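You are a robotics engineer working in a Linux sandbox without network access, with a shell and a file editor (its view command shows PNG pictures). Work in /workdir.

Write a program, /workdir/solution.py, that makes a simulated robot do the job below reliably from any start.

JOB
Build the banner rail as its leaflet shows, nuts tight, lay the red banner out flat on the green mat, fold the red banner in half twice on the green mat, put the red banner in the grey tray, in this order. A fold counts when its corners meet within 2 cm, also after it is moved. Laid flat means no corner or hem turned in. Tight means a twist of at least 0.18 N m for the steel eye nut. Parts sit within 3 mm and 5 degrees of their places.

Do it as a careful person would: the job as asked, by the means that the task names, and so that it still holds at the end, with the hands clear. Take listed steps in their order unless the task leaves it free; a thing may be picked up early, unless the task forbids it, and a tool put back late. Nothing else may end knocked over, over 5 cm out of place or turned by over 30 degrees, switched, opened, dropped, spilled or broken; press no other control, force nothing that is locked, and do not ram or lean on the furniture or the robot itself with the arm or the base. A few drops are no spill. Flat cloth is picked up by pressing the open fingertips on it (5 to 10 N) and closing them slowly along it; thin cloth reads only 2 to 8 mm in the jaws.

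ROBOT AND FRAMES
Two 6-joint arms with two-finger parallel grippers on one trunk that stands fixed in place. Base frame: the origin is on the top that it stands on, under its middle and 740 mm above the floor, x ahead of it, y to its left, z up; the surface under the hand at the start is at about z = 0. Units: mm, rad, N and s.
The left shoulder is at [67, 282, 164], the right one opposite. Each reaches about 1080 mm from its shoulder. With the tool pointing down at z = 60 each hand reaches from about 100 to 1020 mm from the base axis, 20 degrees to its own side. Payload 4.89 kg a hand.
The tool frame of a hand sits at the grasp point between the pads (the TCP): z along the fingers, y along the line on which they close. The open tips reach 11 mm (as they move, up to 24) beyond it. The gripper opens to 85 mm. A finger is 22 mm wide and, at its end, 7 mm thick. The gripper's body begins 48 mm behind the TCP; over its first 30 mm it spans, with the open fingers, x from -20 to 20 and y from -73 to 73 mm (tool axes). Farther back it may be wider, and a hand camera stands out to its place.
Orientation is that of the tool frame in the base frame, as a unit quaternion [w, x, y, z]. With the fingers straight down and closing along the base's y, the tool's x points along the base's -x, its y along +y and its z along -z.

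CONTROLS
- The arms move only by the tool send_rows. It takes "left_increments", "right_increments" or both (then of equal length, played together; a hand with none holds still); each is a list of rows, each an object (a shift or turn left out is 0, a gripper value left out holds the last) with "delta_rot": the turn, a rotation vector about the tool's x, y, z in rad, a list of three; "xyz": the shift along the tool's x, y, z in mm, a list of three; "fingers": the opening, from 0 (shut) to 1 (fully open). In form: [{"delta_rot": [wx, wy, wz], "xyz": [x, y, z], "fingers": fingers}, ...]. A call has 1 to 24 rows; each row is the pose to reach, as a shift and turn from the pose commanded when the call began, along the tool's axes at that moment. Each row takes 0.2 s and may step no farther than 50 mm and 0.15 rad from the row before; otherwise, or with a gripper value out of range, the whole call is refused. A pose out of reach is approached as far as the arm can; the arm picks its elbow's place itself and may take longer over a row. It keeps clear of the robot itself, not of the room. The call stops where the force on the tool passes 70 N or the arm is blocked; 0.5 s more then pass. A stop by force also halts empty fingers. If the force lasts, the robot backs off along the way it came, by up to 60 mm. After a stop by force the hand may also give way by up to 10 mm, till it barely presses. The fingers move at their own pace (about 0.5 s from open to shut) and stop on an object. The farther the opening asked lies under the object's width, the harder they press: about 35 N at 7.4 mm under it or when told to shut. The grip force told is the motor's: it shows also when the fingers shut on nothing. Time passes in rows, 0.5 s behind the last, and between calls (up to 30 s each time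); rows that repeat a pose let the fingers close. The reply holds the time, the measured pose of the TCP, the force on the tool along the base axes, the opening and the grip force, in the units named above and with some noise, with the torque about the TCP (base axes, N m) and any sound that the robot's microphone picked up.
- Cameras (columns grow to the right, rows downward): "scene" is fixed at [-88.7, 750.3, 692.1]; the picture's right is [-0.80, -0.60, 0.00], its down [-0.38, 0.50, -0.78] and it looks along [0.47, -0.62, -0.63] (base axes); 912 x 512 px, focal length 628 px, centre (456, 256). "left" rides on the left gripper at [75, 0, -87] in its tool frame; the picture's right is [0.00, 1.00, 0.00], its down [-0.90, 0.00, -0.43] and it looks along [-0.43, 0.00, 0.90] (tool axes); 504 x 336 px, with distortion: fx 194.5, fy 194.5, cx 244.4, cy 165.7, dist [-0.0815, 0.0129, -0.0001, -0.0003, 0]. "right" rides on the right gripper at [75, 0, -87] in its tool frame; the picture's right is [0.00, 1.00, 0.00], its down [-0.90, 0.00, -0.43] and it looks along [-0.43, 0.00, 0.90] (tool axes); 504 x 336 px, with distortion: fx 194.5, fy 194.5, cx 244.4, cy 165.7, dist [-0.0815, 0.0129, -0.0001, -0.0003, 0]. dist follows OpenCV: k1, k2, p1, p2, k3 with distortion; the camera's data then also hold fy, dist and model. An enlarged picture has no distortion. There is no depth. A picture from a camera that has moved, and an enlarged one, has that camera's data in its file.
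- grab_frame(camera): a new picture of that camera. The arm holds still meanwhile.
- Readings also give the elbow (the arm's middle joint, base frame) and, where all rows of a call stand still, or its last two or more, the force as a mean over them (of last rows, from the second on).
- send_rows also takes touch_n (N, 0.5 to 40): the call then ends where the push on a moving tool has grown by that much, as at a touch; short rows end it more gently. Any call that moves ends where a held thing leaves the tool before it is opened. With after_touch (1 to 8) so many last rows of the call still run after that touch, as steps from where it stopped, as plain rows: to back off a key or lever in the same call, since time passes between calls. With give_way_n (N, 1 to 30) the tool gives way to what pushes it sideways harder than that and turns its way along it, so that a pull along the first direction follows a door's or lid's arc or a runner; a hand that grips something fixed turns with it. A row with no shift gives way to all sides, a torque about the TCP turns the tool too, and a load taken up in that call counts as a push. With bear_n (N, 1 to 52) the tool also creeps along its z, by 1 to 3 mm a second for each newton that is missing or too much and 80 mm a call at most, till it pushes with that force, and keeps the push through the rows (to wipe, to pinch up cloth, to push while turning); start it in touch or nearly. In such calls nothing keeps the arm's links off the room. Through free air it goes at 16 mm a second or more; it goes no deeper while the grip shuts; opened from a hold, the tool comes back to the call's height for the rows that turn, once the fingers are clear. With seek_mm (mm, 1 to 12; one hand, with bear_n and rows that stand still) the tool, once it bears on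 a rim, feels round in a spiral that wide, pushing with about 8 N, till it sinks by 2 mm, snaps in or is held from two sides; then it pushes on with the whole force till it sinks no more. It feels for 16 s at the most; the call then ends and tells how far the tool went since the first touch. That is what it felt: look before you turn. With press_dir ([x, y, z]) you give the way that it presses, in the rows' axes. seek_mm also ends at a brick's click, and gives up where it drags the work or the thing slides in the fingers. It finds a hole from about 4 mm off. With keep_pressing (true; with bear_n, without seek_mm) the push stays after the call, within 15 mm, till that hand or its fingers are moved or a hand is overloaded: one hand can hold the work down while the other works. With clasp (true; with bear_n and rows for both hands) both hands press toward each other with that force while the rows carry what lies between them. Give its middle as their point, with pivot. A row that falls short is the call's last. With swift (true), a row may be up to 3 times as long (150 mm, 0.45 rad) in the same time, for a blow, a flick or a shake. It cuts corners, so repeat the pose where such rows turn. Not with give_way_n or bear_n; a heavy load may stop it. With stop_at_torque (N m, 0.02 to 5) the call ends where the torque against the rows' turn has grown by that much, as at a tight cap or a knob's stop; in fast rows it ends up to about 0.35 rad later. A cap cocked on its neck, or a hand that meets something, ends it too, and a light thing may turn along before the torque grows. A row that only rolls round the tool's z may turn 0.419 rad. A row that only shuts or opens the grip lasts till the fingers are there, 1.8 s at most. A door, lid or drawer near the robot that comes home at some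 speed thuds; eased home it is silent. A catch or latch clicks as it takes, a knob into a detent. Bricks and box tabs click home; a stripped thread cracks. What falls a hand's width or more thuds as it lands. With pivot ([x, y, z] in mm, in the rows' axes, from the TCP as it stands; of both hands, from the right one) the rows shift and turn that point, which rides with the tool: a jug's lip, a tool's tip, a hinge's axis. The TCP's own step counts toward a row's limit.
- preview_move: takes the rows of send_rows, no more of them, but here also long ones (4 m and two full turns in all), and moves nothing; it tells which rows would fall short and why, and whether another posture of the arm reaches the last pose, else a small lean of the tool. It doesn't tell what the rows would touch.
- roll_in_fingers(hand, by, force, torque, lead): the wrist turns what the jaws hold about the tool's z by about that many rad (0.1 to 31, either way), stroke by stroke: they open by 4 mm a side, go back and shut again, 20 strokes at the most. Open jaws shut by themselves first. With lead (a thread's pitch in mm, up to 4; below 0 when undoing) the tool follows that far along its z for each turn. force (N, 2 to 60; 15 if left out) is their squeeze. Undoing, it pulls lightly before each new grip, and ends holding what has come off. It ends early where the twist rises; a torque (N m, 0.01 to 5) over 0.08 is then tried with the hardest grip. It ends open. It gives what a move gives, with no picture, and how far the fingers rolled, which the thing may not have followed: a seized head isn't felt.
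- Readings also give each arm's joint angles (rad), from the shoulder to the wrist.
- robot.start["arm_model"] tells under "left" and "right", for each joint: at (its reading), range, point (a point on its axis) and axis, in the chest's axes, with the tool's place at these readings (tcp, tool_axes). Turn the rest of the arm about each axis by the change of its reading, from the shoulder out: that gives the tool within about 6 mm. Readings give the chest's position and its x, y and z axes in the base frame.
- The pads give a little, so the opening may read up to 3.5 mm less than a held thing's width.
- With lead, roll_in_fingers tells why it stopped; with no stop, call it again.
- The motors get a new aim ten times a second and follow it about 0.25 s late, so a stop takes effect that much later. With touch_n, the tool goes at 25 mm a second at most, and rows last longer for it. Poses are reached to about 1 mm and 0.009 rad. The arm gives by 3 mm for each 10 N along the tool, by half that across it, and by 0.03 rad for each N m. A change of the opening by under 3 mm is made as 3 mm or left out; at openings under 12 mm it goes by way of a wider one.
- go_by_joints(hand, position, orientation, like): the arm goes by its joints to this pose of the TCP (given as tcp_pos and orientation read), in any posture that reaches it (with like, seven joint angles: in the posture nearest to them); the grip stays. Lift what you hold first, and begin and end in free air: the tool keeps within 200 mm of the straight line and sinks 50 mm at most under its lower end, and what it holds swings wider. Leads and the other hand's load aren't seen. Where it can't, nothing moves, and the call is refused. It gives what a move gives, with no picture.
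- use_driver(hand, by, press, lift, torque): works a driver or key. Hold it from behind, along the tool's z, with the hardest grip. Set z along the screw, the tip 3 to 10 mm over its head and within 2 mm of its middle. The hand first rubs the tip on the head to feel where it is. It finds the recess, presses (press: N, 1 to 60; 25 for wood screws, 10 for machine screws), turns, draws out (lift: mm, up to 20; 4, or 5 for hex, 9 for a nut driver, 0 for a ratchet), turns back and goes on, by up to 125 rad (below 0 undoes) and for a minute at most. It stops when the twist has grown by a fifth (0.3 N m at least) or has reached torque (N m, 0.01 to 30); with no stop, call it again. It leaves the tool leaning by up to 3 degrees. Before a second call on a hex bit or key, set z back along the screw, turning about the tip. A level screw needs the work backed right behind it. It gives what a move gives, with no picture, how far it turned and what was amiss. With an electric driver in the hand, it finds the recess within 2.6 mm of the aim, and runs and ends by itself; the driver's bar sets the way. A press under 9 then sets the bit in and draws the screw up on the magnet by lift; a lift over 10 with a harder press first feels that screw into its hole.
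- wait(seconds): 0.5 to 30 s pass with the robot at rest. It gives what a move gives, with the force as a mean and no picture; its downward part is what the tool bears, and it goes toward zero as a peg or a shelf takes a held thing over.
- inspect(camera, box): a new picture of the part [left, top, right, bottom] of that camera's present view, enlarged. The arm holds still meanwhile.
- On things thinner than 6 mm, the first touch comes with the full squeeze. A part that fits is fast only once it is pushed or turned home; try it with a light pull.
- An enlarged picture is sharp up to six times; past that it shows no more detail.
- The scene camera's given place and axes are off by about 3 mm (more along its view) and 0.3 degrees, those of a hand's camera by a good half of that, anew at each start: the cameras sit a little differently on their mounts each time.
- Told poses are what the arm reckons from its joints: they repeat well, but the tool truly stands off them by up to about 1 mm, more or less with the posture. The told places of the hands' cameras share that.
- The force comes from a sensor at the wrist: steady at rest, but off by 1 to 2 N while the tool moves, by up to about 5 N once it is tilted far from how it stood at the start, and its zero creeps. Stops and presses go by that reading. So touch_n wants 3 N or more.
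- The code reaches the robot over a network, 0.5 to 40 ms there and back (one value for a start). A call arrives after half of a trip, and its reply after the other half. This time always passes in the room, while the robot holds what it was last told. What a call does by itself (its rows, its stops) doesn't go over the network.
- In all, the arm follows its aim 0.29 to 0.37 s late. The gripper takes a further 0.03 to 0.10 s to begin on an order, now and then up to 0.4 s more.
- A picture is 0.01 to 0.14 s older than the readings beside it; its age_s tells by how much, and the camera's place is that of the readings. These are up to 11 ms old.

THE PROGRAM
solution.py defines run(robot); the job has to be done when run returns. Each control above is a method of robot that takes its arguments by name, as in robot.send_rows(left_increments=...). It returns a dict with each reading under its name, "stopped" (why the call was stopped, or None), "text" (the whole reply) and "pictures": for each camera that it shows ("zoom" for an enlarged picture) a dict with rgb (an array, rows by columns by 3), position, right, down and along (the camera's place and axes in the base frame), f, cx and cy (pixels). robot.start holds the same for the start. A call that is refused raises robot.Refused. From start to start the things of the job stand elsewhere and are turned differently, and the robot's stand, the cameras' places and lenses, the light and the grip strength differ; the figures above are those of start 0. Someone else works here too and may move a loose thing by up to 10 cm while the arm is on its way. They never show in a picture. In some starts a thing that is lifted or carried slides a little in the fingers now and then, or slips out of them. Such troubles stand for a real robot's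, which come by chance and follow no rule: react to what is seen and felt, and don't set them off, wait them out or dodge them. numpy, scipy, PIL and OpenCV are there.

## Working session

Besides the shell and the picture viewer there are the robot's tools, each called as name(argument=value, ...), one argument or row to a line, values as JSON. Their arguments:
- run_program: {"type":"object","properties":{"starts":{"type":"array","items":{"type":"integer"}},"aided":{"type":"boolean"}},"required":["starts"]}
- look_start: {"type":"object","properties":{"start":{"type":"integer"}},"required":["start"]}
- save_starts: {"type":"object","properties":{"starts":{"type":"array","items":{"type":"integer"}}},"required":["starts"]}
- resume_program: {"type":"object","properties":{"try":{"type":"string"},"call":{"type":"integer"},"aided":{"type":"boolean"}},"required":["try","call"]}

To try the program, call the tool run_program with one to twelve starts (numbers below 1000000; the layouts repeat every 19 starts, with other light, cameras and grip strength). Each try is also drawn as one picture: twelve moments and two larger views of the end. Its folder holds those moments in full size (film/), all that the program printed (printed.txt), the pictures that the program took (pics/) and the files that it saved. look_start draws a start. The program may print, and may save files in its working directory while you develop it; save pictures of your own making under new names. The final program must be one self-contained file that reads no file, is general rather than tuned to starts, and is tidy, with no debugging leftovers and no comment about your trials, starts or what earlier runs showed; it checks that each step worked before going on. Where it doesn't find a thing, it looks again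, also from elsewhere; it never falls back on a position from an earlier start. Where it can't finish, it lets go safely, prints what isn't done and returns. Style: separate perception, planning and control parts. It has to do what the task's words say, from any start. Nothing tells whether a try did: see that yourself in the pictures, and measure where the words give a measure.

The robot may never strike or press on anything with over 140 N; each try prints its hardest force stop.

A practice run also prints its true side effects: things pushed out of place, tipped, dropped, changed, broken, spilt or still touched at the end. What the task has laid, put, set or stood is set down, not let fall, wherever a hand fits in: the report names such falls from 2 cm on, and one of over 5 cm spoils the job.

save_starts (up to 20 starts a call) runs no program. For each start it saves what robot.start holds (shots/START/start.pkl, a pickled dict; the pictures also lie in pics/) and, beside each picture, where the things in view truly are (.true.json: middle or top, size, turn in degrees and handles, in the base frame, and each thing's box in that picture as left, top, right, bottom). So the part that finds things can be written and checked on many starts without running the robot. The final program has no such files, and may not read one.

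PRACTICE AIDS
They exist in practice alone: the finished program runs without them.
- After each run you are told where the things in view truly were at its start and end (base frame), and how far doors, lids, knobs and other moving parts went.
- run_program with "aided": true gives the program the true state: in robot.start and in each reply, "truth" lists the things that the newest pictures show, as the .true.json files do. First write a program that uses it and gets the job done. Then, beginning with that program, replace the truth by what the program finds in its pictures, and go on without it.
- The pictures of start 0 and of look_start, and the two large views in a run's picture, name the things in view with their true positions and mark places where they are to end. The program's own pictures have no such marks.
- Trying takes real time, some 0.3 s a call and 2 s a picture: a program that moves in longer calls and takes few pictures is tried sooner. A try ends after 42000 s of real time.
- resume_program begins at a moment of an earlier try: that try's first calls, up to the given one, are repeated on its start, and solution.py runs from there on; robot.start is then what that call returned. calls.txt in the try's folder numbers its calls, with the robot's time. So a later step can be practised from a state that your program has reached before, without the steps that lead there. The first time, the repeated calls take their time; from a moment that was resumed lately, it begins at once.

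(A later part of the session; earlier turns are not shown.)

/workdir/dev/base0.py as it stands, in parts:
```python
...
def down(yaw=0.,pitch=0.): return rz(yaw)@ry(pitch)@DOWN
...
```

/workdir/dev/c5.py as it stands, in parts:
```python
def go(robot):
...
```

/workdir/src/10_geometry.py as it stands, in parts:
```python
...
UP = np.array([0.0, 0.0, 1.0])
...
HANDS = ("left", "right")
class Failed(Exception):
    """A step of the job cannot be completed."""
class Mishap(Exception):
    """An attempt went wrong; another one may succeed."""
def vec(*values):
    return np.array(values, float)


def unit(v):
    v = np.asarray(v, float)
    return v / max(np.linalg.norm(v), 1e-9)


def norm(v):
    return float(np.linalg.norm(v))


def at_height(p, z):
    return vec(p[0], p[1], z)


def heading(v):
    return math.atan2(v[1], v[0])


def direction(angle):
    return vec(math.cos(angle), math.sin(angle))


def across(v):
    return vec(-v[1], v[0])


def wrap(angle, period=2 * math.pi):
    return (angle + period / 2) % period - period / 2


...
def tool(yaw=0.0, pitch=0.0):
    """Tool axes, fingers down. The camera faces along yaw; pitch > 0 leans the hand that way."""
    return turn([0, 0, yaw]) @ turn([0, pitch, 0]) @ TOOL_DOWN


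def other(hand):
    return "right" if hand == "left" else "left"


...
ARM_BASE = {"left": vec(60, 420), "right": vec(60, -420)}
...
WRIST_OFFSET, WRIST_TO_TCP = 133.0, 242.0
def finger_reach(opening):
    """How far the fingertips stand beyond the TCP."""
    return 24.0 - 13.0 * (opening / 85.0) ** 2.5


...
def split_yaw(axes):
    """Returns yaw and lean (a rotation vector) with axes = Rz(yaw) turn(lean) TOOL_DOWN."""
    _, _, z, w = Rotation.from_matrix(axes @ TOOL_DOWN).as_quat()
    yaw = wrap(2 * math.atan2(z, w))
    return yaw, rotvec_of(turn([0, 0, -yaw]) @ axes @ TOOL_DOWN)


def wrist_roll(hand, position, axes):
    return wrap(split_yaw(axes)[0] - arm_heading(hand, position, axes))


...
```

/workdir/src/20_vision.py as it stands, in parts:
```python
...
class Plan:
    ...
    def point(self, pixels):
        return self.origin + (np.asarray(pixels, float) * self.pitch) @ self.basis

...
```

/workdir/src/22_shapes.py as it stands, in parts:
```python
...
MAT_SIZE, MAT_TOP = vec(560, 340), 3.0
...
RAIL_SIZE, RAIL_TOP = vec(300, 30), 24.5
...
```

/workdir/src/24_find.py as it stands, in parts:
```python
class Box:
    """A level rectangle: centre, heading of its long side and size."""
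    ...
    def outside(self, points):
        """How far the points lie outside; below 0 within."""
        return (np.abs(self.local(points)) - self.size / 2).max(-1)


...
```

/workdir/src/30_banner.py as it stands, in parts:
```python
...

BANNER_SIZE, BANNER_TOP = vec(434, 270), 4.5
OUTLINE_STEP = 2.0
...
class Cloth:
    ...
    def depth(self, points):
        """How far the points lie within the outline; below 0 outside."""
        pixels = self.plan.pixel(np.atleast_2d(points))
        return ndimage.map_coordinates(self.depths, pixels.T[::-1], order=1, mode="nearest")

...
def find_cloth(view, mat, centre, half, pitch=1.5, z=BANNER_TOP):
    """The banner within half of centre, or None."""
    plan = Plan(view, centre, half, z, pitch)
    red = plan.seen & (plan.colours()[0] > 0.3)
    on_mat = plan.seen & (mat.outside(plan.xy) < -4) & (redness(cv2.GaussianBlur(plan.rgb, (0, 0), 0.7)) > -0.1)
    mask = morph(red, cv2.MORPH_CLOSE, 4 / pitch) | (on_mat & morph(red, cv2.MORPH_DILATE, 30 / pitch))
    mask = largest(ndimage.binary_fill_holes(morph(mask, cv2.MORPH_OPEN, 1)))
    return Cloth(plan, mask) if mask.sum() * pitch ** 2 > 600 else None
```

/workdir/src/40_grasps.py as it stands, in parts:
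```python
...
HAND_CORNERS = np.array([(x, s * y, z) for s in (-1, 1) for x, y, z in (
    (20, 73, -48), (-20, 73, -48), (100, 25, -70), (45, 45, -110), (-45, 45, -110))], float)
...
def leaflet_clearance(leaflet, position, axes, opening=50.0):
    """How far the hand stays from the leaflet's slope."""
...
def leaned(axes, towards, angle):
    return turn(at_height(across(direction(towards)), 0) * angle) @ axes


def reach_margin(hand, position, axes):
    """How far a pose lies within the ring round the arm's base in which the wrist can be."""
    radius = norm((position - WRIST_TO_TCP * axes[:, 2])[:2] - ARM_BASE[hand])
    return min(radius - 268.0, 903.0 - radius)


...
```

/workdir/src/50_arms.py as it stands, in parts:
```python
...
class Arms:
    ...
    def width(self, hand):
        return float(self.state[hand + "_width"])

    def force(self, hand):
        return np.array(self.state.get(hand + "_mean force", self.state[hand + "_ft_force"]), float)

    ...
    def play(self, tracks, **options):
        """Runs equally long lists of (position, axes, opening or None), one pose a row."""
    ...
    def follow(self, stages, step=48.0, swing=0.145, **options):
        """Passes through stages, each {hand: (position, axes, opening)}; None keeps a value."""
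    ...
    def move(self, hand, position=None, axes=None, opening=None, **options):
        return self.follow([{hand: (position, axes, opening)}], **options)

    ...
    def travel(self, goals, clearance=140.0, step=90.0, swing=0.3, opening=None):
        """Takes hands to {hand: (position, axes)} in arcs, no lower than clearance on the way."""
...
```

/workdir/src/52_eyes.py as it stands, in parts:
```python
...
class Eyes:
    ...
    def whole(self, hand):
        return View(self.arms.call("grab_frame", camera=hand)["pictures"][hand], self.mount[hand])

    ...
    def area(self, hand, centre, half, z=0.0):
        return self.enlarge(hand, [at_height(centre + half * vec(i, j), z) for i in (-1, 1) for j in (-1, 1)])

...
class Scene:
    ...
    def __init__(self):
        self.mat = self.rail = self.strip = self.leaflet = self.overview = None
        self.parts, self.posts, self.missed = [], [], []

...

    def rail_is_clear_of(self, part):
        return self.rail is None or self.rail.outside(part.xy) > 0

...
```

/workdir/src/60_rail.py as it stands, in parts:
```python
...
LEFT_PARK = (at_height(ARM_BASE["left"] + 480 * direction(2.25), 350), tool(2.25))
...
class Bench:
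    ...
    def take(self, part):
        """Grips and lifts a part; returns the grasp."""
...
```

```bash
cd /workdir && sed -i 's/BANNER_SIZE, BANNER_TOP = vec(434, 270), 4.5/BANNER_SIZE, BANNER_TOP = vec(430, 270), 4.5/; s/0.7)) > -0.1)/0.7)) > 0.0)/' src/30_banner.py && cat > src/45_pinches.py <<'E'

# ======================================================================================
# Planning: where to pinch the banner
# ======================================================================================

TIP_REACH = finger_reach(0)
SIDE = {"left": 1.0, "right": -1.0}


class Pinch:
    """Where open jaws are set on the cloth; inward runs from the outer finger to the inner one.

    As the jaws close, the hand moves inward by drift times half the opening: with 1 the inner finger stays put.
    """

    def __init__(self, hand, spot, inward, yaw, opening=46.0, drift=1.0, lean=0.0):
        self.hand, self.spot, self.inward, self.yaw = hand, np.asarray(spot, float), inward, yaw
        self.opening, self.drift, self.lean = opening, drift, lean


def on_mat(mat, ahead, left):
    return mat.point(left, -ahead)


def ahead_of(mat):
    return mat.angle - math.pi / 2


def by_tips(tips, axes):
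    """The pose at which the shut fingertips are at this point."""
    return tips - TIP_REACH * axes[:, 2], axes


def aloft(hand, tips, yaw):
    """A pose in the air; near its own base the hand has to lean away from it."""
    offset = tips[:2] - ARM_BASE[hand]
    lean = math.asin(np.clip((280 - norm(offset)) / (WRIST_TO_TCP + TIP_REACH), 0, 0.8))
    return by_tips(tips, leaned(tool(yaw), heading(offset), lean))


def stance(hand, spot, yaw, scene, lean=0.0):
    """Axes with which both fingertips can stand on a spot, leaning as little off lean as can be; or None."""
    for change in (0, 0.12, -0.12, 0.24, -0.24, 0.36, -0.36, 0.48, -0.48, 0.6):
        position, axes = by_tips(at_height(spot, MAT_TOP), tool(yaw, lean + change))
        if (reach_margin(hand, position, axes) > 4 and scene.hand_room(position, axes) > 8
                and abs(wrist_roll(hand, position, axes)) < 2.9):
            return axes
    return None


def pinch_options(hand, spot, inward, scene, **details):
    """The pinches at a spot that the hand can make, each with the pitch it needs."""
    found = []
    for yaw in heading(inward) + SIDE[hand] * vec(1, -1) * math.pi / 2:
        pinch = Pinch(hand, spot, inward, wrap(yaw), **details)
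        stances = [stance(hand, spot + inward * shift, yaw, scene) for shift in (0, pinch.drift * pinch.opening / 2)]
        if all(axes is not None for axes in stances):
            pinch.axes = min(stances, key=lambda axes: -axes[2, 2])
            found.append(pinch)
    return found


def leg_along(tip, way):
    """The edge of a square tip that runs this way, and its normal into the cloth; or None."""
    for leg, beside in (tip.legs, tip.legs[::-1]):
        if tip.square and leg @ way > 0.95:
            return leg, across(leg) * np.sign(across(leg) @ beside)
    return None


def tip_pinch(hand, cloth, tip, scene, way=None, further=0.0):
    """A pinch near a tip: along the hem that runs that way if there is one, else along the tip's middle."""
    hem = None if way is None else leg_along(tip, way)
    if hem:
        spot = tip.xy + hem[0] * (42 + further) + hem[1] * 10
        spot = spot + hem[1] * np.clip(10 - np.mean(cloth.depth([spot + hem[0] * s for s in (-10, 0, 26)])), -6, 8)
        ways = [(spot, hem[0])]
    else:
        spot = tip.xy + tip.inward * (48 + further)
        ways = [(spot, tip.inward), (spot, across(tip.inward))]
    for spot, inward in ways:
        options = pinch_options(hand, spot, inward, scene)
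        if options:
            return options[0]
    return None


def hem_pairs(cloth, mat):
    """Pairs of tips that seem to be the ends of a long hem, the most promising first."""
    tips, pairs = cloth.tips(), []
    for a in tips:
        for b in tips:
            way, length = unit(b.xy - a.xy), norm(b.xy - a.xy)
            hems = [leg_along(a, way), leg_along(b, -way)]
            if (a.xy - b.xy) @ mat.basis[0] > 0 and 300 < length < BANNER_SIZE[0] + 35 and any(hems):
                gaps = sum(tip.gap for tip in (a, b))
                far = (a.xy + b.xy - 2 * cloth.centre) @ direction(ahead_of(mat)) > 0
                pairs.append((2 * sum(map(bool, hems)) - abs(length - BANNER_SIZE[0]) / 35 - gaps / 40 + 0.5 * far, a, b))
    return [(a, b) for _, a, b in sorted(pairs, key=lambda pair: -pair[0])]
E
cat > src/70_cloth.py <<'E'

# ======================================================================================
# Control: handling cloth
# ======================================================================================

LEFT_STANDBY = (vec(330, 340, 330), tool(0))
SURVEY_HALF = vec(200, 340)


class Fingers:
    """Pinches cloth up, carries it and lets it go."""

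    def __init__(self, arms, eyes, scene):
        self.arms, self.eyes, self.scene = arms, eyes, scene

    def survey(self):
        """The banner as the right hand sees it from above the mat."""
        arms, mat = self.arms, self.scene.mat
        pose = (at_height(on_mat(mat, -20, 0), 370), tool(ahead_of(mat)))
        if norm(arms.position("left")[:2] - pose[0][:2]) < 220:
            arms.travel({"left": LEFT_STANDBY}, 140, opening=46)
        arms.travel({"left": LEFT_STANDBY, "right": pose}, 140, opening=46)
        cloth = find_cloth(self.eyes.area("right", mat.xy, SURVEY_HALF), mat, mat.xy, SURVEY_HALF)
        if cloth is None or cloth.cut_off:
            cloth = find_cloth(self.eyes.whole("right"), mat, mat.xy, vec(330, 620), 2.0)
        if cloth is None:
            raise Mishap("the banner is not to be seen")
        return cloth

    def tips(self, hand):
        position, axes = self.arms.aim[hand]
        return position + TIP_REACH * axes[:, 2]

    def holds(self, hand):
        return self.arms.width(hand) > 0.4

    def press_and_stroke(self, pinches, force, closing):
        """Presses the fingertips on the cloth, then shuts or opens the jaws slowly."""
        tracks = {}
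        for pinch in pinches:
            (position, axes), opening = self.arms.aim[pinch.hand], pinch.opening
            drift = at_height(pinch.inward, 0) * pinch.drift * opening / 2 * (1 if closing else -1)
            tracks[pinch.hand] = [(position, axes, None)] * 4 + [
                (position + drift * share, axes, opening * (1 - share if closing else share))
                for share in (1 / 3, 2 / 3, 1, 1)]
        self.arms.play(tracks, bear_n=force)

    def pinch(self, pinches, thickness=6.0, force=7.0):
        """Pinches the cloth up a little; tells whether each hand has it."""
        arms, over, low = self.arms, {}, {}
        for pinch in pinches:
            axes, reach = pinch.axes, finger_reach(pinch.opening)
            contact = at_height(pinch.spot, MAT_TOP) - reach * axes[:, 2]
            back = (thickness + 11 * abs(axes[2, 0])) / -axes[2, 2]
            over[pinch.hand], low[pinch.hand] = (contact - 80 * axes[:, 2], axes), (contact - back * axes[:, 2],)
        arms.travel(over, 130, opening=pinches[0].opening)
        arms.follow([low], step=30)
        self.press_and_stroke(pinches, force, True)
        arms.follow([{hand: (arms.position(hand) + 25 * UP,) for hand in low}], step=13)
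        return all(map(self.holds, low))

    def unpinch(self, pinches):
        """Sets the fingertips down and spreads the ridge between them."""
        self.press_and_stroke(pinches, 5.0, False)
        self.arms.follow([{pinch.hand: (self.arms.position(pinch.hand) + 60 * UP,) for pinch in pinches}], step=30)

    def put_back(self, pinches):
        """Undoes a pinch that has only just been made."""
        self.arms.follow([{pinch.hand: (self.arms.aim[pinch.hand][0] - 20 * UP,) for pinch in pinches}], step=20)
        self.unpinch(pinches)


class Spreader:
    """Lays the banner out flat: by its diagonal at first, then by a long hem."""

    def __init__(self, arms, eyes, scene, fingers):
        self.arms, self.eyes, self.scene, self.fingers = arms, eyes, scene, fingers
        self.misses = 0

    def abreast(self, pinches, ahead, gap, height, left=30.0, turned=1.0):
        """A stage with both hands side by side across the mat, their inner fingers toward each other."""
        mat, stage = self.scene.mat, {}
        for pinch in pinches:
            hand = pinch.hand
            change = wrap(heading(-SIDE[hand] * mat.basis[0]) - heading(pinch.inward))
            tips = at_height(on_mat(mat, ahead, left + SIDE[hand] * gap / 2), height)
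            if turned < 1:
                tips[:2] += (self.fingers.tips(hand) - tips)[:2] * (1 - turned)
            stage[hand] = aloft(hand, tips, pinch.yaw + turned * change)
        return stage

    def tauten(self, stage_for, gap, longest):
        """Widens the gap between the hands until the cloth pulls; returns the gap."""
        arms, way = self.arms, at_height(self.scene.mat.basis[0], 0)
        while gap < longest and all(map(self.fingers.holds, HANDS)):
            pull = (arms.force("right") - arms.force("left")) @ way / 2
            if pull > 1.3:
                break
            gap = min(longest, gap + (26 if pull < 0.8 else 12))
            arms.follow([stage_for(gap), {}, {}])
        return gap

    def lay(self, pinches, way, depth, end, longest, left):
        """Lifts the banner by two pinches until it hangs by depth, and draws it over the mat as it comes down."""
        arms, mat = self.arms, self.scene.mat
        gap = min(longest, norm((self.fingers.tips("left") - self.fingers.tips("right"))[:2])) - 15
        landing = end - way * (depth + (35 if way > 0 else 10))
        arms.follow([self.abreast(pinches, landing, gap, height, left, turned)
                     for height, turned in ((0.5 * depth, 0.3), (0.85 * depth, 0.65), (depth + 35, 1))], step=42)
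        gap = self.tauten(lambda gap: self.abreast(pinches, landing, gap, depth + 35, left), gap, longest)
        stages = [self.abreast(pinches, ahead, gap, height, left) for ahead, height in (
            (landing - way * 12, depth + 22), (landing + way * 15, depth - 5), ((landing + end) / 2, depth / 2 + 10))]
        last = self.abreast(pinches, end, gap, 0, left)
        for pinch in pinches:
            position, axes = last[pinch.hand]
            spot, pinch.yaw = (position + TIP_REACH * axes[:, 2])[:2], split_yaw(axes)[0]
            pinch.inward = -SIDE[pinch.hand] * mat.basis[0]
            pinch.yaw += wrap(ahead_of(mat) - pinch.yaw, math.pi)
            axes = stance(pinch.hand, spot - pinch.inward * pinch.opening / 2, pinch.yaw, self.scene)
            last[pinch.hand] = by_tips(at_height(spot, MAT_TOP + 7 + 11 * abs(axes[2, 0])), axes)
        near = at_height(direction(ahead_of(mat)) * way * -14, 16)
        arms.follow(stages + [{hand: (p + near, r) for hand, (p, r) in last.items()}, last], step=40)
        self.fingers.unpinch(pinches)

    def pinch(self, pinches, thickness):
        if self.fingers.pinch(pinches, thickness):
            self.misses = 0
            return
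        self.misses += 1
        self.fingers.put_back(pinches)
        raise Mishap("the fingers did not get the banner")

    def by_hem(self, cloth):
        """Lays the banner by the ends of a long hem; tells whether it had one to take."""
        scene = self.scene
        for a, b in hem_pairs(cloth, scene.mat):
            way = unit(b.xy - a.xy)
            pinches = [tip_pinch("left", cloth, a, scene, way, 8 * self.misses),
                       tip_pinch("right", cloth, b, scene, -way, 8 * self.misses)]
            if all(pinches):
                self.pinch(pinches, 8)
                forward = (a.xy - cloth.centre) @ across(way) > 0
                self.lay(pinches, 1 if forward else -1, BANNER_SIZE[1] - 8, 140 if forward else -118, 375, 40)
                return True
        return False

    def by_diagonal(self, cloth):
        """Hangs the banner from a tip, takes the corner that trails, and lays it by these two."""
        arms, scene, mat = self.arms, self.scene, self.scene.mat
        tips = sorted(cloth.tips(), key=lambda tip: 25 * tip.angle - norm(tip.xy - cloth.centre)
                      - 0.3 * (tip.xy - cloth.centre) @ direction(ahead_of(mat)))
        options = [tip_pinch("right", cloth, tip, scene, further=8 * self.misses) for tip in tips]
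        options = [pinch for pinch in options if pinch] + pinch_options("right", cloth.centre, mat.basis[0], scene)
        if not options:
            raise Failed("the banner lies out of reach")
        first = options[self.misses // 2 % len(options)]
        self.pinch([first], 14)
        change = wrap(heading(mat.basis[0]) - heading(first.inward))
        start, top = self.fingers.tips("right"), at_height(on_mat(mat, 0, 220), 490)
        arms.follow([{"right": aloft("right", at_height(cloth.centre, 200), first.yaw + change / 3), "left": LEFT_PARK},
                     {"right": aloft("right", at_height((cloth.centre + top[:2]) / 2, 400), first.yaw + change * 2 / 3)},
                     {"right": aloft("right", top, first.yaw + change), "rows": 5}, {"rows": 3}], step=60, swing=0.3)
        first.yaw, first.inward = first.yaw + change, mat.basis[0]
        arms.follow([{"right": aloft("right", at_height(on_mat(mat, 0, left), height), first.yaw)}
                     for left, height in ((195, 470), (-30, 270), (-240, 75))], step=45)
        second = self.fingers.holds("right") and self.take_trailing_corner()
        if not second:
            spot = self.fingers.tips("right")[:2]
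            arms.move("right", *by_tips(at_height(spot, 14), stance("right", spot, first.yaw, scene)), step=30)
            self.fingers.unpinch([first])
            raise Mishap("the trailing corner was not caught")
        self.lay([second, first], 1, 235, 120, 440, 0)

    def take_trailing_corner(self):
        arms, scene, mat = self.arms, self.scene, self.scene.mat
        held = self.fingers.tips("right")[:2]
        for attempt in range(3):
            arms.travel({"left": (at_height(on_mat(mat, -20, 130), 300), tool(ahead_of(mat)))}, 200, opening=46)
            middle, half = on_mat(mat, 0, 110), vec(170, 230)
            cloth = find_cloth(self.eyes.area("left", middle, half), mat, middle, half)
            tips = [tip for tip in cloth.tips() if norm(tip.xy - held) > 215] if cloth else []
            if not tips or not self.fingers.holds("right"):
                return None
            tip = max(tips, key=lambda tip: norm(tip.xy - held))
            pinch = tip_pinch("left", cloth, tip, scene, further=8 * attempt)
            if pinch and self.fingers.pinch([pinch], 10):
                return pinch
        return None
E
python - <<'E'
s=open('/workdir/src/52_eyes.py').read()
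s=s.replace('''    def rail_is_clear_of''','''    def hand_room(self, position, axes):
        """How far the body of a hand stays from the leaflet, the finished rail, the tray's rim and the table."""
        points = position + HAND_CORNERS @ axes.T
        gaps = [leaflet_clearance(self.leaflet, position, axes), points[:, 2].min() - MAT_TOP]
        for thing, size, height in ((self.rail, RAIL_SIZE + 16, 85.0), (self.tray, vec(330, 230), 40.0)):
            if thing:
                gaps.append(np.maximum(Box(thing.xy, thing.angle, size).outside(points), points[:, 2] - height).min())
        return min(gaps)

    def rail_is_clear_of''')
s=s.replace("self.mat = self.rail = self.strip = self.leaflet = self.overview = None","self.mat = self.rail = self.strip = self.leaflet = self.tray = self.overview = None")
open('/workdir/src/52_eyes.py','w').write(s)
E
grep -n "park\|PARK" src/60_rail.py | head -5
```

```text
6:LEFT_PARK = (at_height(ARM_BASE["left"] + 480 * direction(2.25), 350), tool(2.25))
27:        pose = LEFT_PARK if idle == "left" else RIGHT_STANDBY
36:            self.arms.travel({"left": LEFT_PARK, "right": (OVERVIEW[0] + shift, OVERVIEW[1])},
```

```bash
cd /workdir && ls && wc -l src/*.py dev/*.py
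```

```text
dev
pics
runs
shots
solution.py
src
start0
view
   121 src/10_geometry.py
   233 src/20_vision.py
    98 src/22_shapes.py
   141 src/24_find.py
    79 src/30_banner.py
   119 src/40_grasps.py
    99 src/45_pinches.py
   132 src/50_arms.py
    93 src/52_eyes.py
   419 src/60_rail.py
   188 src/70_cloth.py
    53 dev/base0.py
    12 dev/c1.py
    20 dev/c2.py
    30 dev/c3.py
    15 dev/c4.py
    15 dev/c5.py
    56 dev/cl.py
    35 dev/devlib.py
    34 dev/e2.py
   118 dev/e3.py
    26 dev/e4.py
    50 dev/e5.py
    76 dev/e6.py
    14 dev/e7.py
    17 dev/e8.py
    34 dev/e9.py
    73 dev/hooks.py
    31 dev/lib.py
    17 dev/pk.py
     9 dev/r1.py
    15 dev/r2.py
    15 dev/sheet.py
    13 dev/st.py
    18 dev/t1.py
    22 dev/t2.py
    11 dev/t3.py
    10 dev/t4.py
    14 dev/t5.py
     6 dev/t6.py
    20 dev/t7.py
    13 dev/t8.py
    30 dev/t9.py
    18 dev/tc1.py
  2662 total
```

```bash
cd /workdir && cat src/30_banner.py src/45_pinches.py src/70_cloth.py
```

```text
# ======================================================================================
# Perception: the banner
# ======================================================================================

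BANNER_SIZE, BANNER_TOP = vec(430, 270), 4.5
OUTLINE_STEP = 2.0

# A place where the outline juts out: its angle, the way into the cloth and the directions of the two
# edges there. If these are straight and square, xy is where they meet, and gap how far the cloth stays from it.
Tip = namedtuple("Tip", "xy angle inward legs square gap")


def redness(rgb):
    logs = np.log(rgb.astype(np.float32) + 4)
    return logs[..., 0] - logs[..., 1]


def fit_line(points):
    """A point on the best line, its direction from the first point to the last, and the worst miss."""
    middle = points.mean(0)
    along = np.linalg.svd(points - middle, full_matrices=False)[2][0]
    along = along * np.sign(along @ (points[-1] - points[0]))
    return middle, along, float(np.abs((points - middle) @ across(along)).max())


def meet(a, u, b, v):
    return a + u * ((b - a) @ across(v)) / (u @ across(v))


class Cloth:
    """The banner seen from above: its mask in a plan and its outline, counterclockwise."""

    def __init__(self, plan, mask):
        self.plan, self.mask = plan, mask
        self.area, self.centre = mask.sum() * plan.pitch ** 2, plan.xy[mask].mean(0)
        self.cut_off = bool((morph(mask, cv2.MORPH_DILATE, 2) & ~np.pad(plan.seen[1:-1, 1:-1], 1)).any())
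        self.depths = (ndimage.distance_transform_edt(mask) - ndimage.distance_transform_edt(~mask)) * plan.pitch
        ring = max(cv2.findContours(mask.astype(np.uint8), cv2.RETR_EXTERNAL, cv2.CHAIN_APPROX_NONE)[0], key=len)
        ring = ndimage.gaussian_filter1d(plan.point(ring[::-1, 0]), 1.0, axis=0, mode="wrap")
        lengths = np.r_[0, np.cumsum(np.linalg.norm(np.diff(ring, axis=0), axis=1))]
        marks = np.arange(0, lengths[-1], OUTLINE_STEP)
        self.outline = np.stack([np.interp(marks, lengths, ring[:, k]) for k in (0, 1)], 1)

    def depth(self, points):
        """How far the points lie within the outline; below 0 outside."""
        pixels = self.plan.pixel(np.atleast_2d(points))
        return ndimage.map_coordinates(self.depths, pixels.T[::-1], order=1, mode="nearest")

    def stretch(self, index, start, end):
        """The outline from start to end millimetres on from a point of it."""
        steps = np.arange(start, end + np.sign(end - start), np.sign(end - start) * OUTLINE_STEP) / OUTLINE_STEP
        return self.outline[(index + steps.astype(int)) % len(self.outline)]

    def tips(self):
        back, ahead = (np.roll(self.outline, shift, 0) - self.outline for shift in (20, -20))
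        angles = (np.arctan2(back[:, 1], back[:, 0]) - np.arctan2(ahead[:, 1], ahead[:, 0])) % (2 * math.pi)
        tips = []
        for index in np.flatnonzero((angles == ndimage.minimum_filter1d(angles, 37, mode="wrap")) & (angles < 2.5)):
            xy = self.outline[index]
            (a, u, miss_a), (b, v, miss_b) = (fit_line(self.stretch(index, s * 24, s * 90)) for s in (1, -1))
            angle = (heading(v) - heading(u)) % (2 * math.pi)
            if max(miss_a, miss_b) < 5 and abs(angle - math.pi / 2) < 0.4 and norm(meet(a, u, b, v) - xy) < 34:
                xy = meet(a, u, b, v)
                tips.append(Tip(xy, angle, unit(u + v), (u, v), True, np.linalg.norm(self.outline - xy, axis=1).min()))
            else:
                near = self.plan.xy[self.mask & (np.linalg.norm(self.plan.xy - xy, axis=-1) < 70)]
                tips.append(Tip(xy, angles[index], unit(near.mean(0) - xy), (u, v), False, 0.0))
        return tips


def find_cloth(view, mat, centre, half, pitch=1.5, z=BANNER_TOP):
    """The banner within half of centre, or None."""
    plan = Plan(view, centre, half, z, pitch)
    red = plan.seen & (plan.colours()[0] > 0.3)
    on_mat = plan.seen & (mat.outside(plan.xy) < -4) & (redness(cv2.GaussianBlur(plan.rgb, (0, 0), 0.7)) > 0.0)
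    mask = morph(red, cv2.MORPH_CLOSE, 4 / pitch) | (on_mat & morph(red, cv2.MORPH_DILATE, 30 / pitch))
    mask = largest(ndimage.binary_fill_holes(morph(mask, cv2.MORPH_OPEN, 1)))
    return Cloth(plan, mask) if mask.sum() * pitch ** 2 > 600 else None

# ======================================================================================
# Planning: where to pinch the banner
# ======================================================================================

TIP_REACH = finger_reach(0)
SIDE = {"left": 1.0, "right": -1.0}


class Pinch:
    """Where open jaws are set on the cloth; inward runs from the outer finger to the inner one.

    As the jaws close, the hand moves inward by drift times half the opening: with 1 the inner finger stays put.
    """

    def __init__(self, hand, spot, inward, yaw, opening=46.0, drift=1.0, lean=0.0):
        self.hand, self.spot, self.inward, self.yaw = hand, np.asarray(spot, float), inward, yaw
        self.opening, self.drift, self.lean = opening, drift, lean


def on_mat(mat, ahead, left):
    return mat.point(left, -ahead)


def ahead_of(mat):
    return mat.angle - math.pi / 2


def by_tips(tips, axes):
    """The pose at which the shut fingertips are at this point."""
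    return tips - TIP_REACH * axes[:, 2], axes


def aloft(hand, tips, yaw):
    """A pose in the air; near its own base the hand has to lean away from it."""
    offset = tips[:2] - ARM_BASE[hand]
    lean = math.asin(np.clip((280 - norm(offset)) / (WRIST_TO_TCP + TIP_REACH), 0, 0.8))
    return by_tips(tips, leaned(tool(yaw), heading(offset), lean))


def stance(hand, spot, yaw, scene, lean=0.0):
    """Axes with which both fingertips can stand on a spot, leaning as little off lean as can be; or None."""
    for change in (0, 0.12, -0.12, 0.24, -0.24, 0.36, -0.36, 0.48, -0.48, 0.6):
        position, axes = by_tips(at_height(spot, MAT_TOP), tool(yaw, lean + change))
        if (reach_margin(hand, position, axes) > 4 and scene.hand_room(position, axes) > 8
                and abs(wrist_roll(hand, position, axes)) < 2.9):
            return axes
    return None


def pinch_options(hand, spot, inward, scene, **details):
    """The pinches at a spot that the hand can make, each with the pitch it needs."""
    found = []
    for yaw in heading(inward) + SIDE[hand] * vec(1, -1) * math.pi / 2:
        pinch = Pinch(hand, spot, inward, wrap(yaw), **details)
        stances = [stance(hand, spot + inward * shift, yaw, scene) for shift in (0, pinch.drift * pinch.opening / 2)]
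        if all(axes is not None for axes in stances):
            pinch.axes = min(stances, key=lambda axes: -axes[2, 2])
            found.append(pinch)
    return found


def leg_along(tip, way):
    """The edge of a square tip that runs this way, and its normal into the cloth; or None."""
    for leg, beside in (tip.legs, tip.legs[::-1]):
        if tip.square and leg @ way > 0.95:
            return leg, across(leg) * np.sign(across(leg) @ beside)
    return None


def tip_pinch(hand, cloth, tip, scene, way=None, further=0.0):
    """A pinch near a tip: along the hem that runs that way if there is one, else along the tip's middle."""
    hem = None if way is None else leg_along(tip, way)
    if hem:
        spot = tip.xy + hem[0] * (42 + further) + hem[1] * 10
        spot = spot + hem[1] * np.clip(10 - np.mean(cloth.depth([spot + hem[0] * s for s in (-10, 0, 26)])), -6, 8)
        ways = [(spot, hem[0])]
    else:
        spot = tip.xy + tip.inward * (48 + further)
        ways = [(spot, tip.inward), (spot, across(tip.inward))]
    for spot, inward in ways:
        options = pinch_options(hand, spot, inward, scene)
        if options:
            return options[0]
    return None


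def hem_pairs(cloth, mat):
    """Pairs of tips that seem to be the ends of a long hem, the most promising first."""
    tips, pairs = cloth.tips(), []
    for a in tips:
        for b in tips:
            way, length = unit(b.xy - a.xy), norm(b.xy - a.xy)
            hems = [leg_along(a, way), leg_along(b, -way)]
            if (a.xy - b.xy) @ mat.basis[0] > 0 and 300 < length < BANNER_SIZE[0] + 35 and any(hems):
                gaps = sum(tip.gap for tip in (a, b))
                far = (a.xy + b.xy - 2 * cloth.centre) @ direction(ahead_of(mat)) > 0
                pairs.append((2 * sum(map(bool, hems)) - abs(length - BANNER_SIZE[0]) / 35 - gaps / 40 + 0.5 * far, a, b))
    return [(a, b) for _, a, b in sorted(pairs, key=lambda pair: -pair[0])]

# ======================================================================================
# Control: handling cloth
# ======================================================================================

LEFT_STANDBY = (vec(330, 340, 330), tool(0))
SURVEY_HALF = vec(200, 340)


class Fingers:
    """Pinches cloth up, carries it and lets it go."""

    def __init__(self, arms, eyes, scene):
        self.arms, self.eyes, self.scene = arms, eyes, scene

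    def survey(self):
        """The banner as the right hand sees it from above the mat."""
        arms, mat = self.arms, self.scene.mat
        pose = (at_height(on_mat(mat, -20, 0), 370), tool(ahead_of(mat)))
        if norm(arms.position("left")[:2] - pose[0][:2]) < 220:
            arms.travel({"left": LEFT_STANDBY}, 140, opening=46)
        arms.travel({"left": LEFT_STANDBY, "right": pose}, 140, opening=46)
        cloth = find_cloth(self.eyes.area("right", mat.xy, SURVEY_HALF), mat, mat.xy, SURVEY_HALF)
        if cloth is None or cloth.cut_off:
            cloth = find_cloth(self.eyes.whole("right"), mat, mat.xy, vec(330, 620), 2.0)
        if cloth is None:
            raise Mishap("the banner is not to be seen")
        return cloth

    def tips(self, hand):
        position, axes = self.arms.aim[hand]
        return position + TIP_REACH * axes[:, 2]

    def holds(self, hand):
        return self.arms.width(hand) > 0.4

    def press_and_stroke(self, pinches, force, closing):
        """Presses the fingertips on the cloth, then shuts or opens the jaws slowly."""
        tracks = {}
        for pinch in pinches:
            (position, axes), opening = self.arms.aim[pinch.hand], pinch.opening
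            drift = at_height(pinch.inward, 0) * pinch.drift * opening / 2 * (1 if closing else -1)
            tracks[pinch.hand] = [(position, axes, None)] * 4 + [
                (position + drift * share, axes, opening * (1 - share if closing else share))
                for share in (1 / 3, 2 / 3, 1, 1)]
        self.arms.play(tracks, bear_n=force)

    def pinch(self, pinches, thickness=6.0, force=7.0):
        """Pinches the cloth up a little; tells whether each hand has it."""
        arms, over, low = self.arms, {}, {}
        for pinch in pinches:
            axes, reach = pinch.axes, finger_reach(pinch.opening)
            contact = at_height(pinch.spot, MAT_TOP) - reach * axes[:, 2]
            back = (thickness + 11 * abs(axes[2, 0])) / -axes[2, 2]
            over[pinch.hand], low[pinch.hand] = (contact - 80 * axes[:, 2], axes), (contact - back * axes[:, 2],)
        arms.travel(over, 130, opening=pinches[0].opening)
        arms.follow([low], step=30)
        self.press_and_stroke(pinches, force, True)
        arms.follow([{hand: (arms.position(hand) + 25 * UP,) for hand in low}], step=13)
        return all(map(self.holds, low))

    def unpinch(self, pinches):
        """Sets the fingertips down and spreads the ridge between them."""
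        self.press_and_stroke(pinches, 5.0, False)
        self.arms.follow([{pinch.hand: (self.arms.position(pinch.hand) + 60 * UP,) for pinch in pinches}], step=30)

    def put_back(self, pinches):
        """Undoes a pinch that has only just been made."""
        self.arms.follow([{pinch.hand: (self.arms.aim[pinch.hand][0] - 20 * UP,) for pinch in pinches}], step=20)
        self.unpinch(pinches)


class Spreader:
    """Lays the banner out flat: by its diagonal at first, then by a long hem."""

    def __init__(self, arms, eyes, scene, fingers):
        self.arms, self.eyes, self.scene, self.fingers = arms, eyes, scene, fingers
        self.misses = 0

    def abreast(self, pinches, ahead, gap, height, left=30.0, turned=1.0):
        """A stage with both hands side by side across the mat, their inner fingers toward each other."""
        mat, stage = self.scene.mat, {}
        for pinch in pinches:
            hand = pinch.hand
            change = wrap(heading(-SIDE[hand] * mat.basis[0]) - heading(pinch.inward))
            tips = at_height(on_mat(mat, ahead, left + SIDE[hand] * gap / 2), height)
            if turned < 1:
                tips[:2] += (self.fingers.tips(hand) - tips)[:2] * (1 - turned)
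            stage[hand] = aloft(hand, tips, pinch.yaw + turned * change)
        return stage

    def tauten(self, stage_for, gap, longest):
        """Widens the gap between the hands until the cloth pulls; returns the gap."""
        arms, way = self.arms, at_height(self.scene.mat.basis[0], 0)
        while gap < longest and all(map(self.fingers.holds, HANDS)):
            pull = (arms.force("right") - arms.force("left")) @ way / 2
            if pull > 1.3:
                break
            gap = min(longest, gap + (26 if pull < 0.8 else 12))
            arms.follow([stage_for(gap), {}, {}])
        return gap

    def lay(self, pinches, way, depth, end, longest, left):
        """Lifts the banner by two pinches until it hangs by depth, and draws it over the mat as it comes down."""
        arms, mat = self.arms, self.scene.mat
        gap = min(longest, norm((self.fingers.tips("left") - self.fingers.tips("right"))[:2])) - 15
        landing = end - way * (depth + (35 if way > 0 else 10))
        arms.follow([self.abreast(pinches, landing, gap, height, left, turned)
                     for height, turned in ((0.5 * depth, 0.3), (0.85 * depth, 0.65), (depth + 35, 1))], step=42)
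        gap = self.tauten(lambda gap: self.abreast(pinches, landing, gap, depth + 35, left), gap, longest)
        stages = [self.abreast(pinches, ahead, gap, height, left) for ahead, height in (
            (landing - way * 12, depth + 22), (landing + way * 15, depth - 5), ((landing + end) / 2, depth / 2 + 10))]
        last = self.abreast(pinches, end, gap, 0, left)
        for pinch in pinches:
            position, axes = last[pinch.hand]
            spot, pinch.yaw = (position + TIP_REACH * axes[:, 2])[:2], split_yaw(axes)[0]
            pinch.inward = -SIDE[pinch.hand] * mat.basis[0]
            pinch.yaw += wrap(ahead_of(mat) - pinch.yaw, math.pi)
            axes = stance(pinch.hand, spot - pinch.inward * pinch.opening / 2, pinch.yaw, self.scene)
            last[pinch.hand] = by_tips(at_height(spot, MAT_TOP + 7 + 11 * abs(axes[2, 0])), axes)
        near = at_height(direction(ahead_of(mat)) * way * -14, 16)
        arms.follow(stages + [{hand: (p + near, r) for hand, (p, r) in last.items()}, last], step=40)
        self.fingers.unpinch(pinches)

    def pinch(self, pinches, thickness):
        if self.fingers.pinch(pinches, thickness):
            self.misses = 0
            return
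        self.misses += 1
        self.fingers.put_back(pinches)
        raise Mishap("the fingers did not get the banner")

    def by_hem(self, cloth):
        """Lays the banner by the ends of a long hem; tells whether it had one to take."""
        scene = self.scene
        for a, b in hem_pairs(cloth, scene.mat):
            way = unit(b.xy - a.xy)
            pinches = [tip_pinch("left", cloth, a, scene, way, 8 * self.misses),
                       tip_pinch("right", cloth, b, scene, -way, 8 * self.misses)]
            if all(pinches):
                self.pinch(pinches, 8)
                forward = (a.xy - cloth.centre) @ across(way) > 0
                self.lay(pinches, 1 if forward else -1, BANNER_SIZE[1] - 8, 140 if forward else -118, 375, 40)
                return True
        return False

    def by_diagonal(self, cloth):
        """Hangs the banner from a tip, takes the corner that trails, and lays it by these two."""
        arms, scene, mat = self.arms, self.scene, self.scene.mat
        tips = sorted(cloth.tips(), key=lambda tip: 25 * tip.angle - norm(tip.xy - cloth.centre)
                      - 0.3 * (tip.xy - cloth.centre) @ direction(ahead_of(mat)))
        options = [tip_pinch("right", cloth, tip, scene, further=8 * self.misses) for tip in tips]
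        options = [pinch for pinch in options if pinch] + pinch_options("right", cloth.centre, mat.basis[0], scene)
        if not options:
            raise Failed("the banner lies out of reach")
        first = options[self.misses // 2 % len(options)]
        self.pinch([first], 14)
        change = wrap(heading(mat.basis[0]) - heading(first.inward))
        start, top = self.fingers.tips("right"), at_height(on_mat(mat, 0, 220), 490)
        arms.follow([{"right": aloft("right", at_height(cloth.centre, 200), first.yaw + change / 3), "left": LEFT_PARK},
                     {"right": aloft("right", at_height((cloth.centre + top[:2]) / 2, 400), first.yaw + change * 2 / 3)},
                     {"right": aloft("right", top, first.yaw + change), "rows": 5}, {"rows": 3}], step=60, swing=0.3)
        first.yaw, first.inward = first.yaw + change, mat.basis[0]
        arms.follow([{"right": aloft("right", at_height(on_mat(mat, 0, left), height), first.yaw)}
                     for left, height in ((195, 470), (-30, 270), (-240, 75))], step=45)
        second = self.fingers.holds("right") and self.take_trailing_corner()
        if not second:
            spot = self.fingers.tips("right")[:2]
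            arms.move("right", *by_tips(at_height(spot, 14), stance("right", spot, first.yaw, scene)), step=30)
            self.fingers.unpinch([first])
            raise Mishap("the trailing corner was not caught")
        self.lay([second, first], 1, 235, 120, 440, 0)

    def take_trailing_corner(self):
        arms, scene, mat = self.arms, self.scene, self.scene.mat
        held = self.fingers.tips("right")[:2]
        for attempt in range(3):
            arms.travel({"left": (at_height(on_mat(mat, -20, 130), 300), tool(ahead_of(mat)))}, 200, opening=46)
            middle, half = on_mat(mat, 0, 110), vec(170, 230)
            cloth = find_cloth(self.eyes.area("left", middle, half), mat, middle, half)
            tips = [tip for tip in cloth.tips() if norm(tip.xy - held) > 215] if cloth else []
            if not tips or not self.fingers.holds("right"):
                return None
            tip = max(tips, key=lambda tip: norm(tip.xy - held))
            pinch = tip_pinch("left", cloth, tip, scene, further=8 * attempt)
            if pinch and self.fingers.pinch([pinch], 10):
                return pinch
        return None
```

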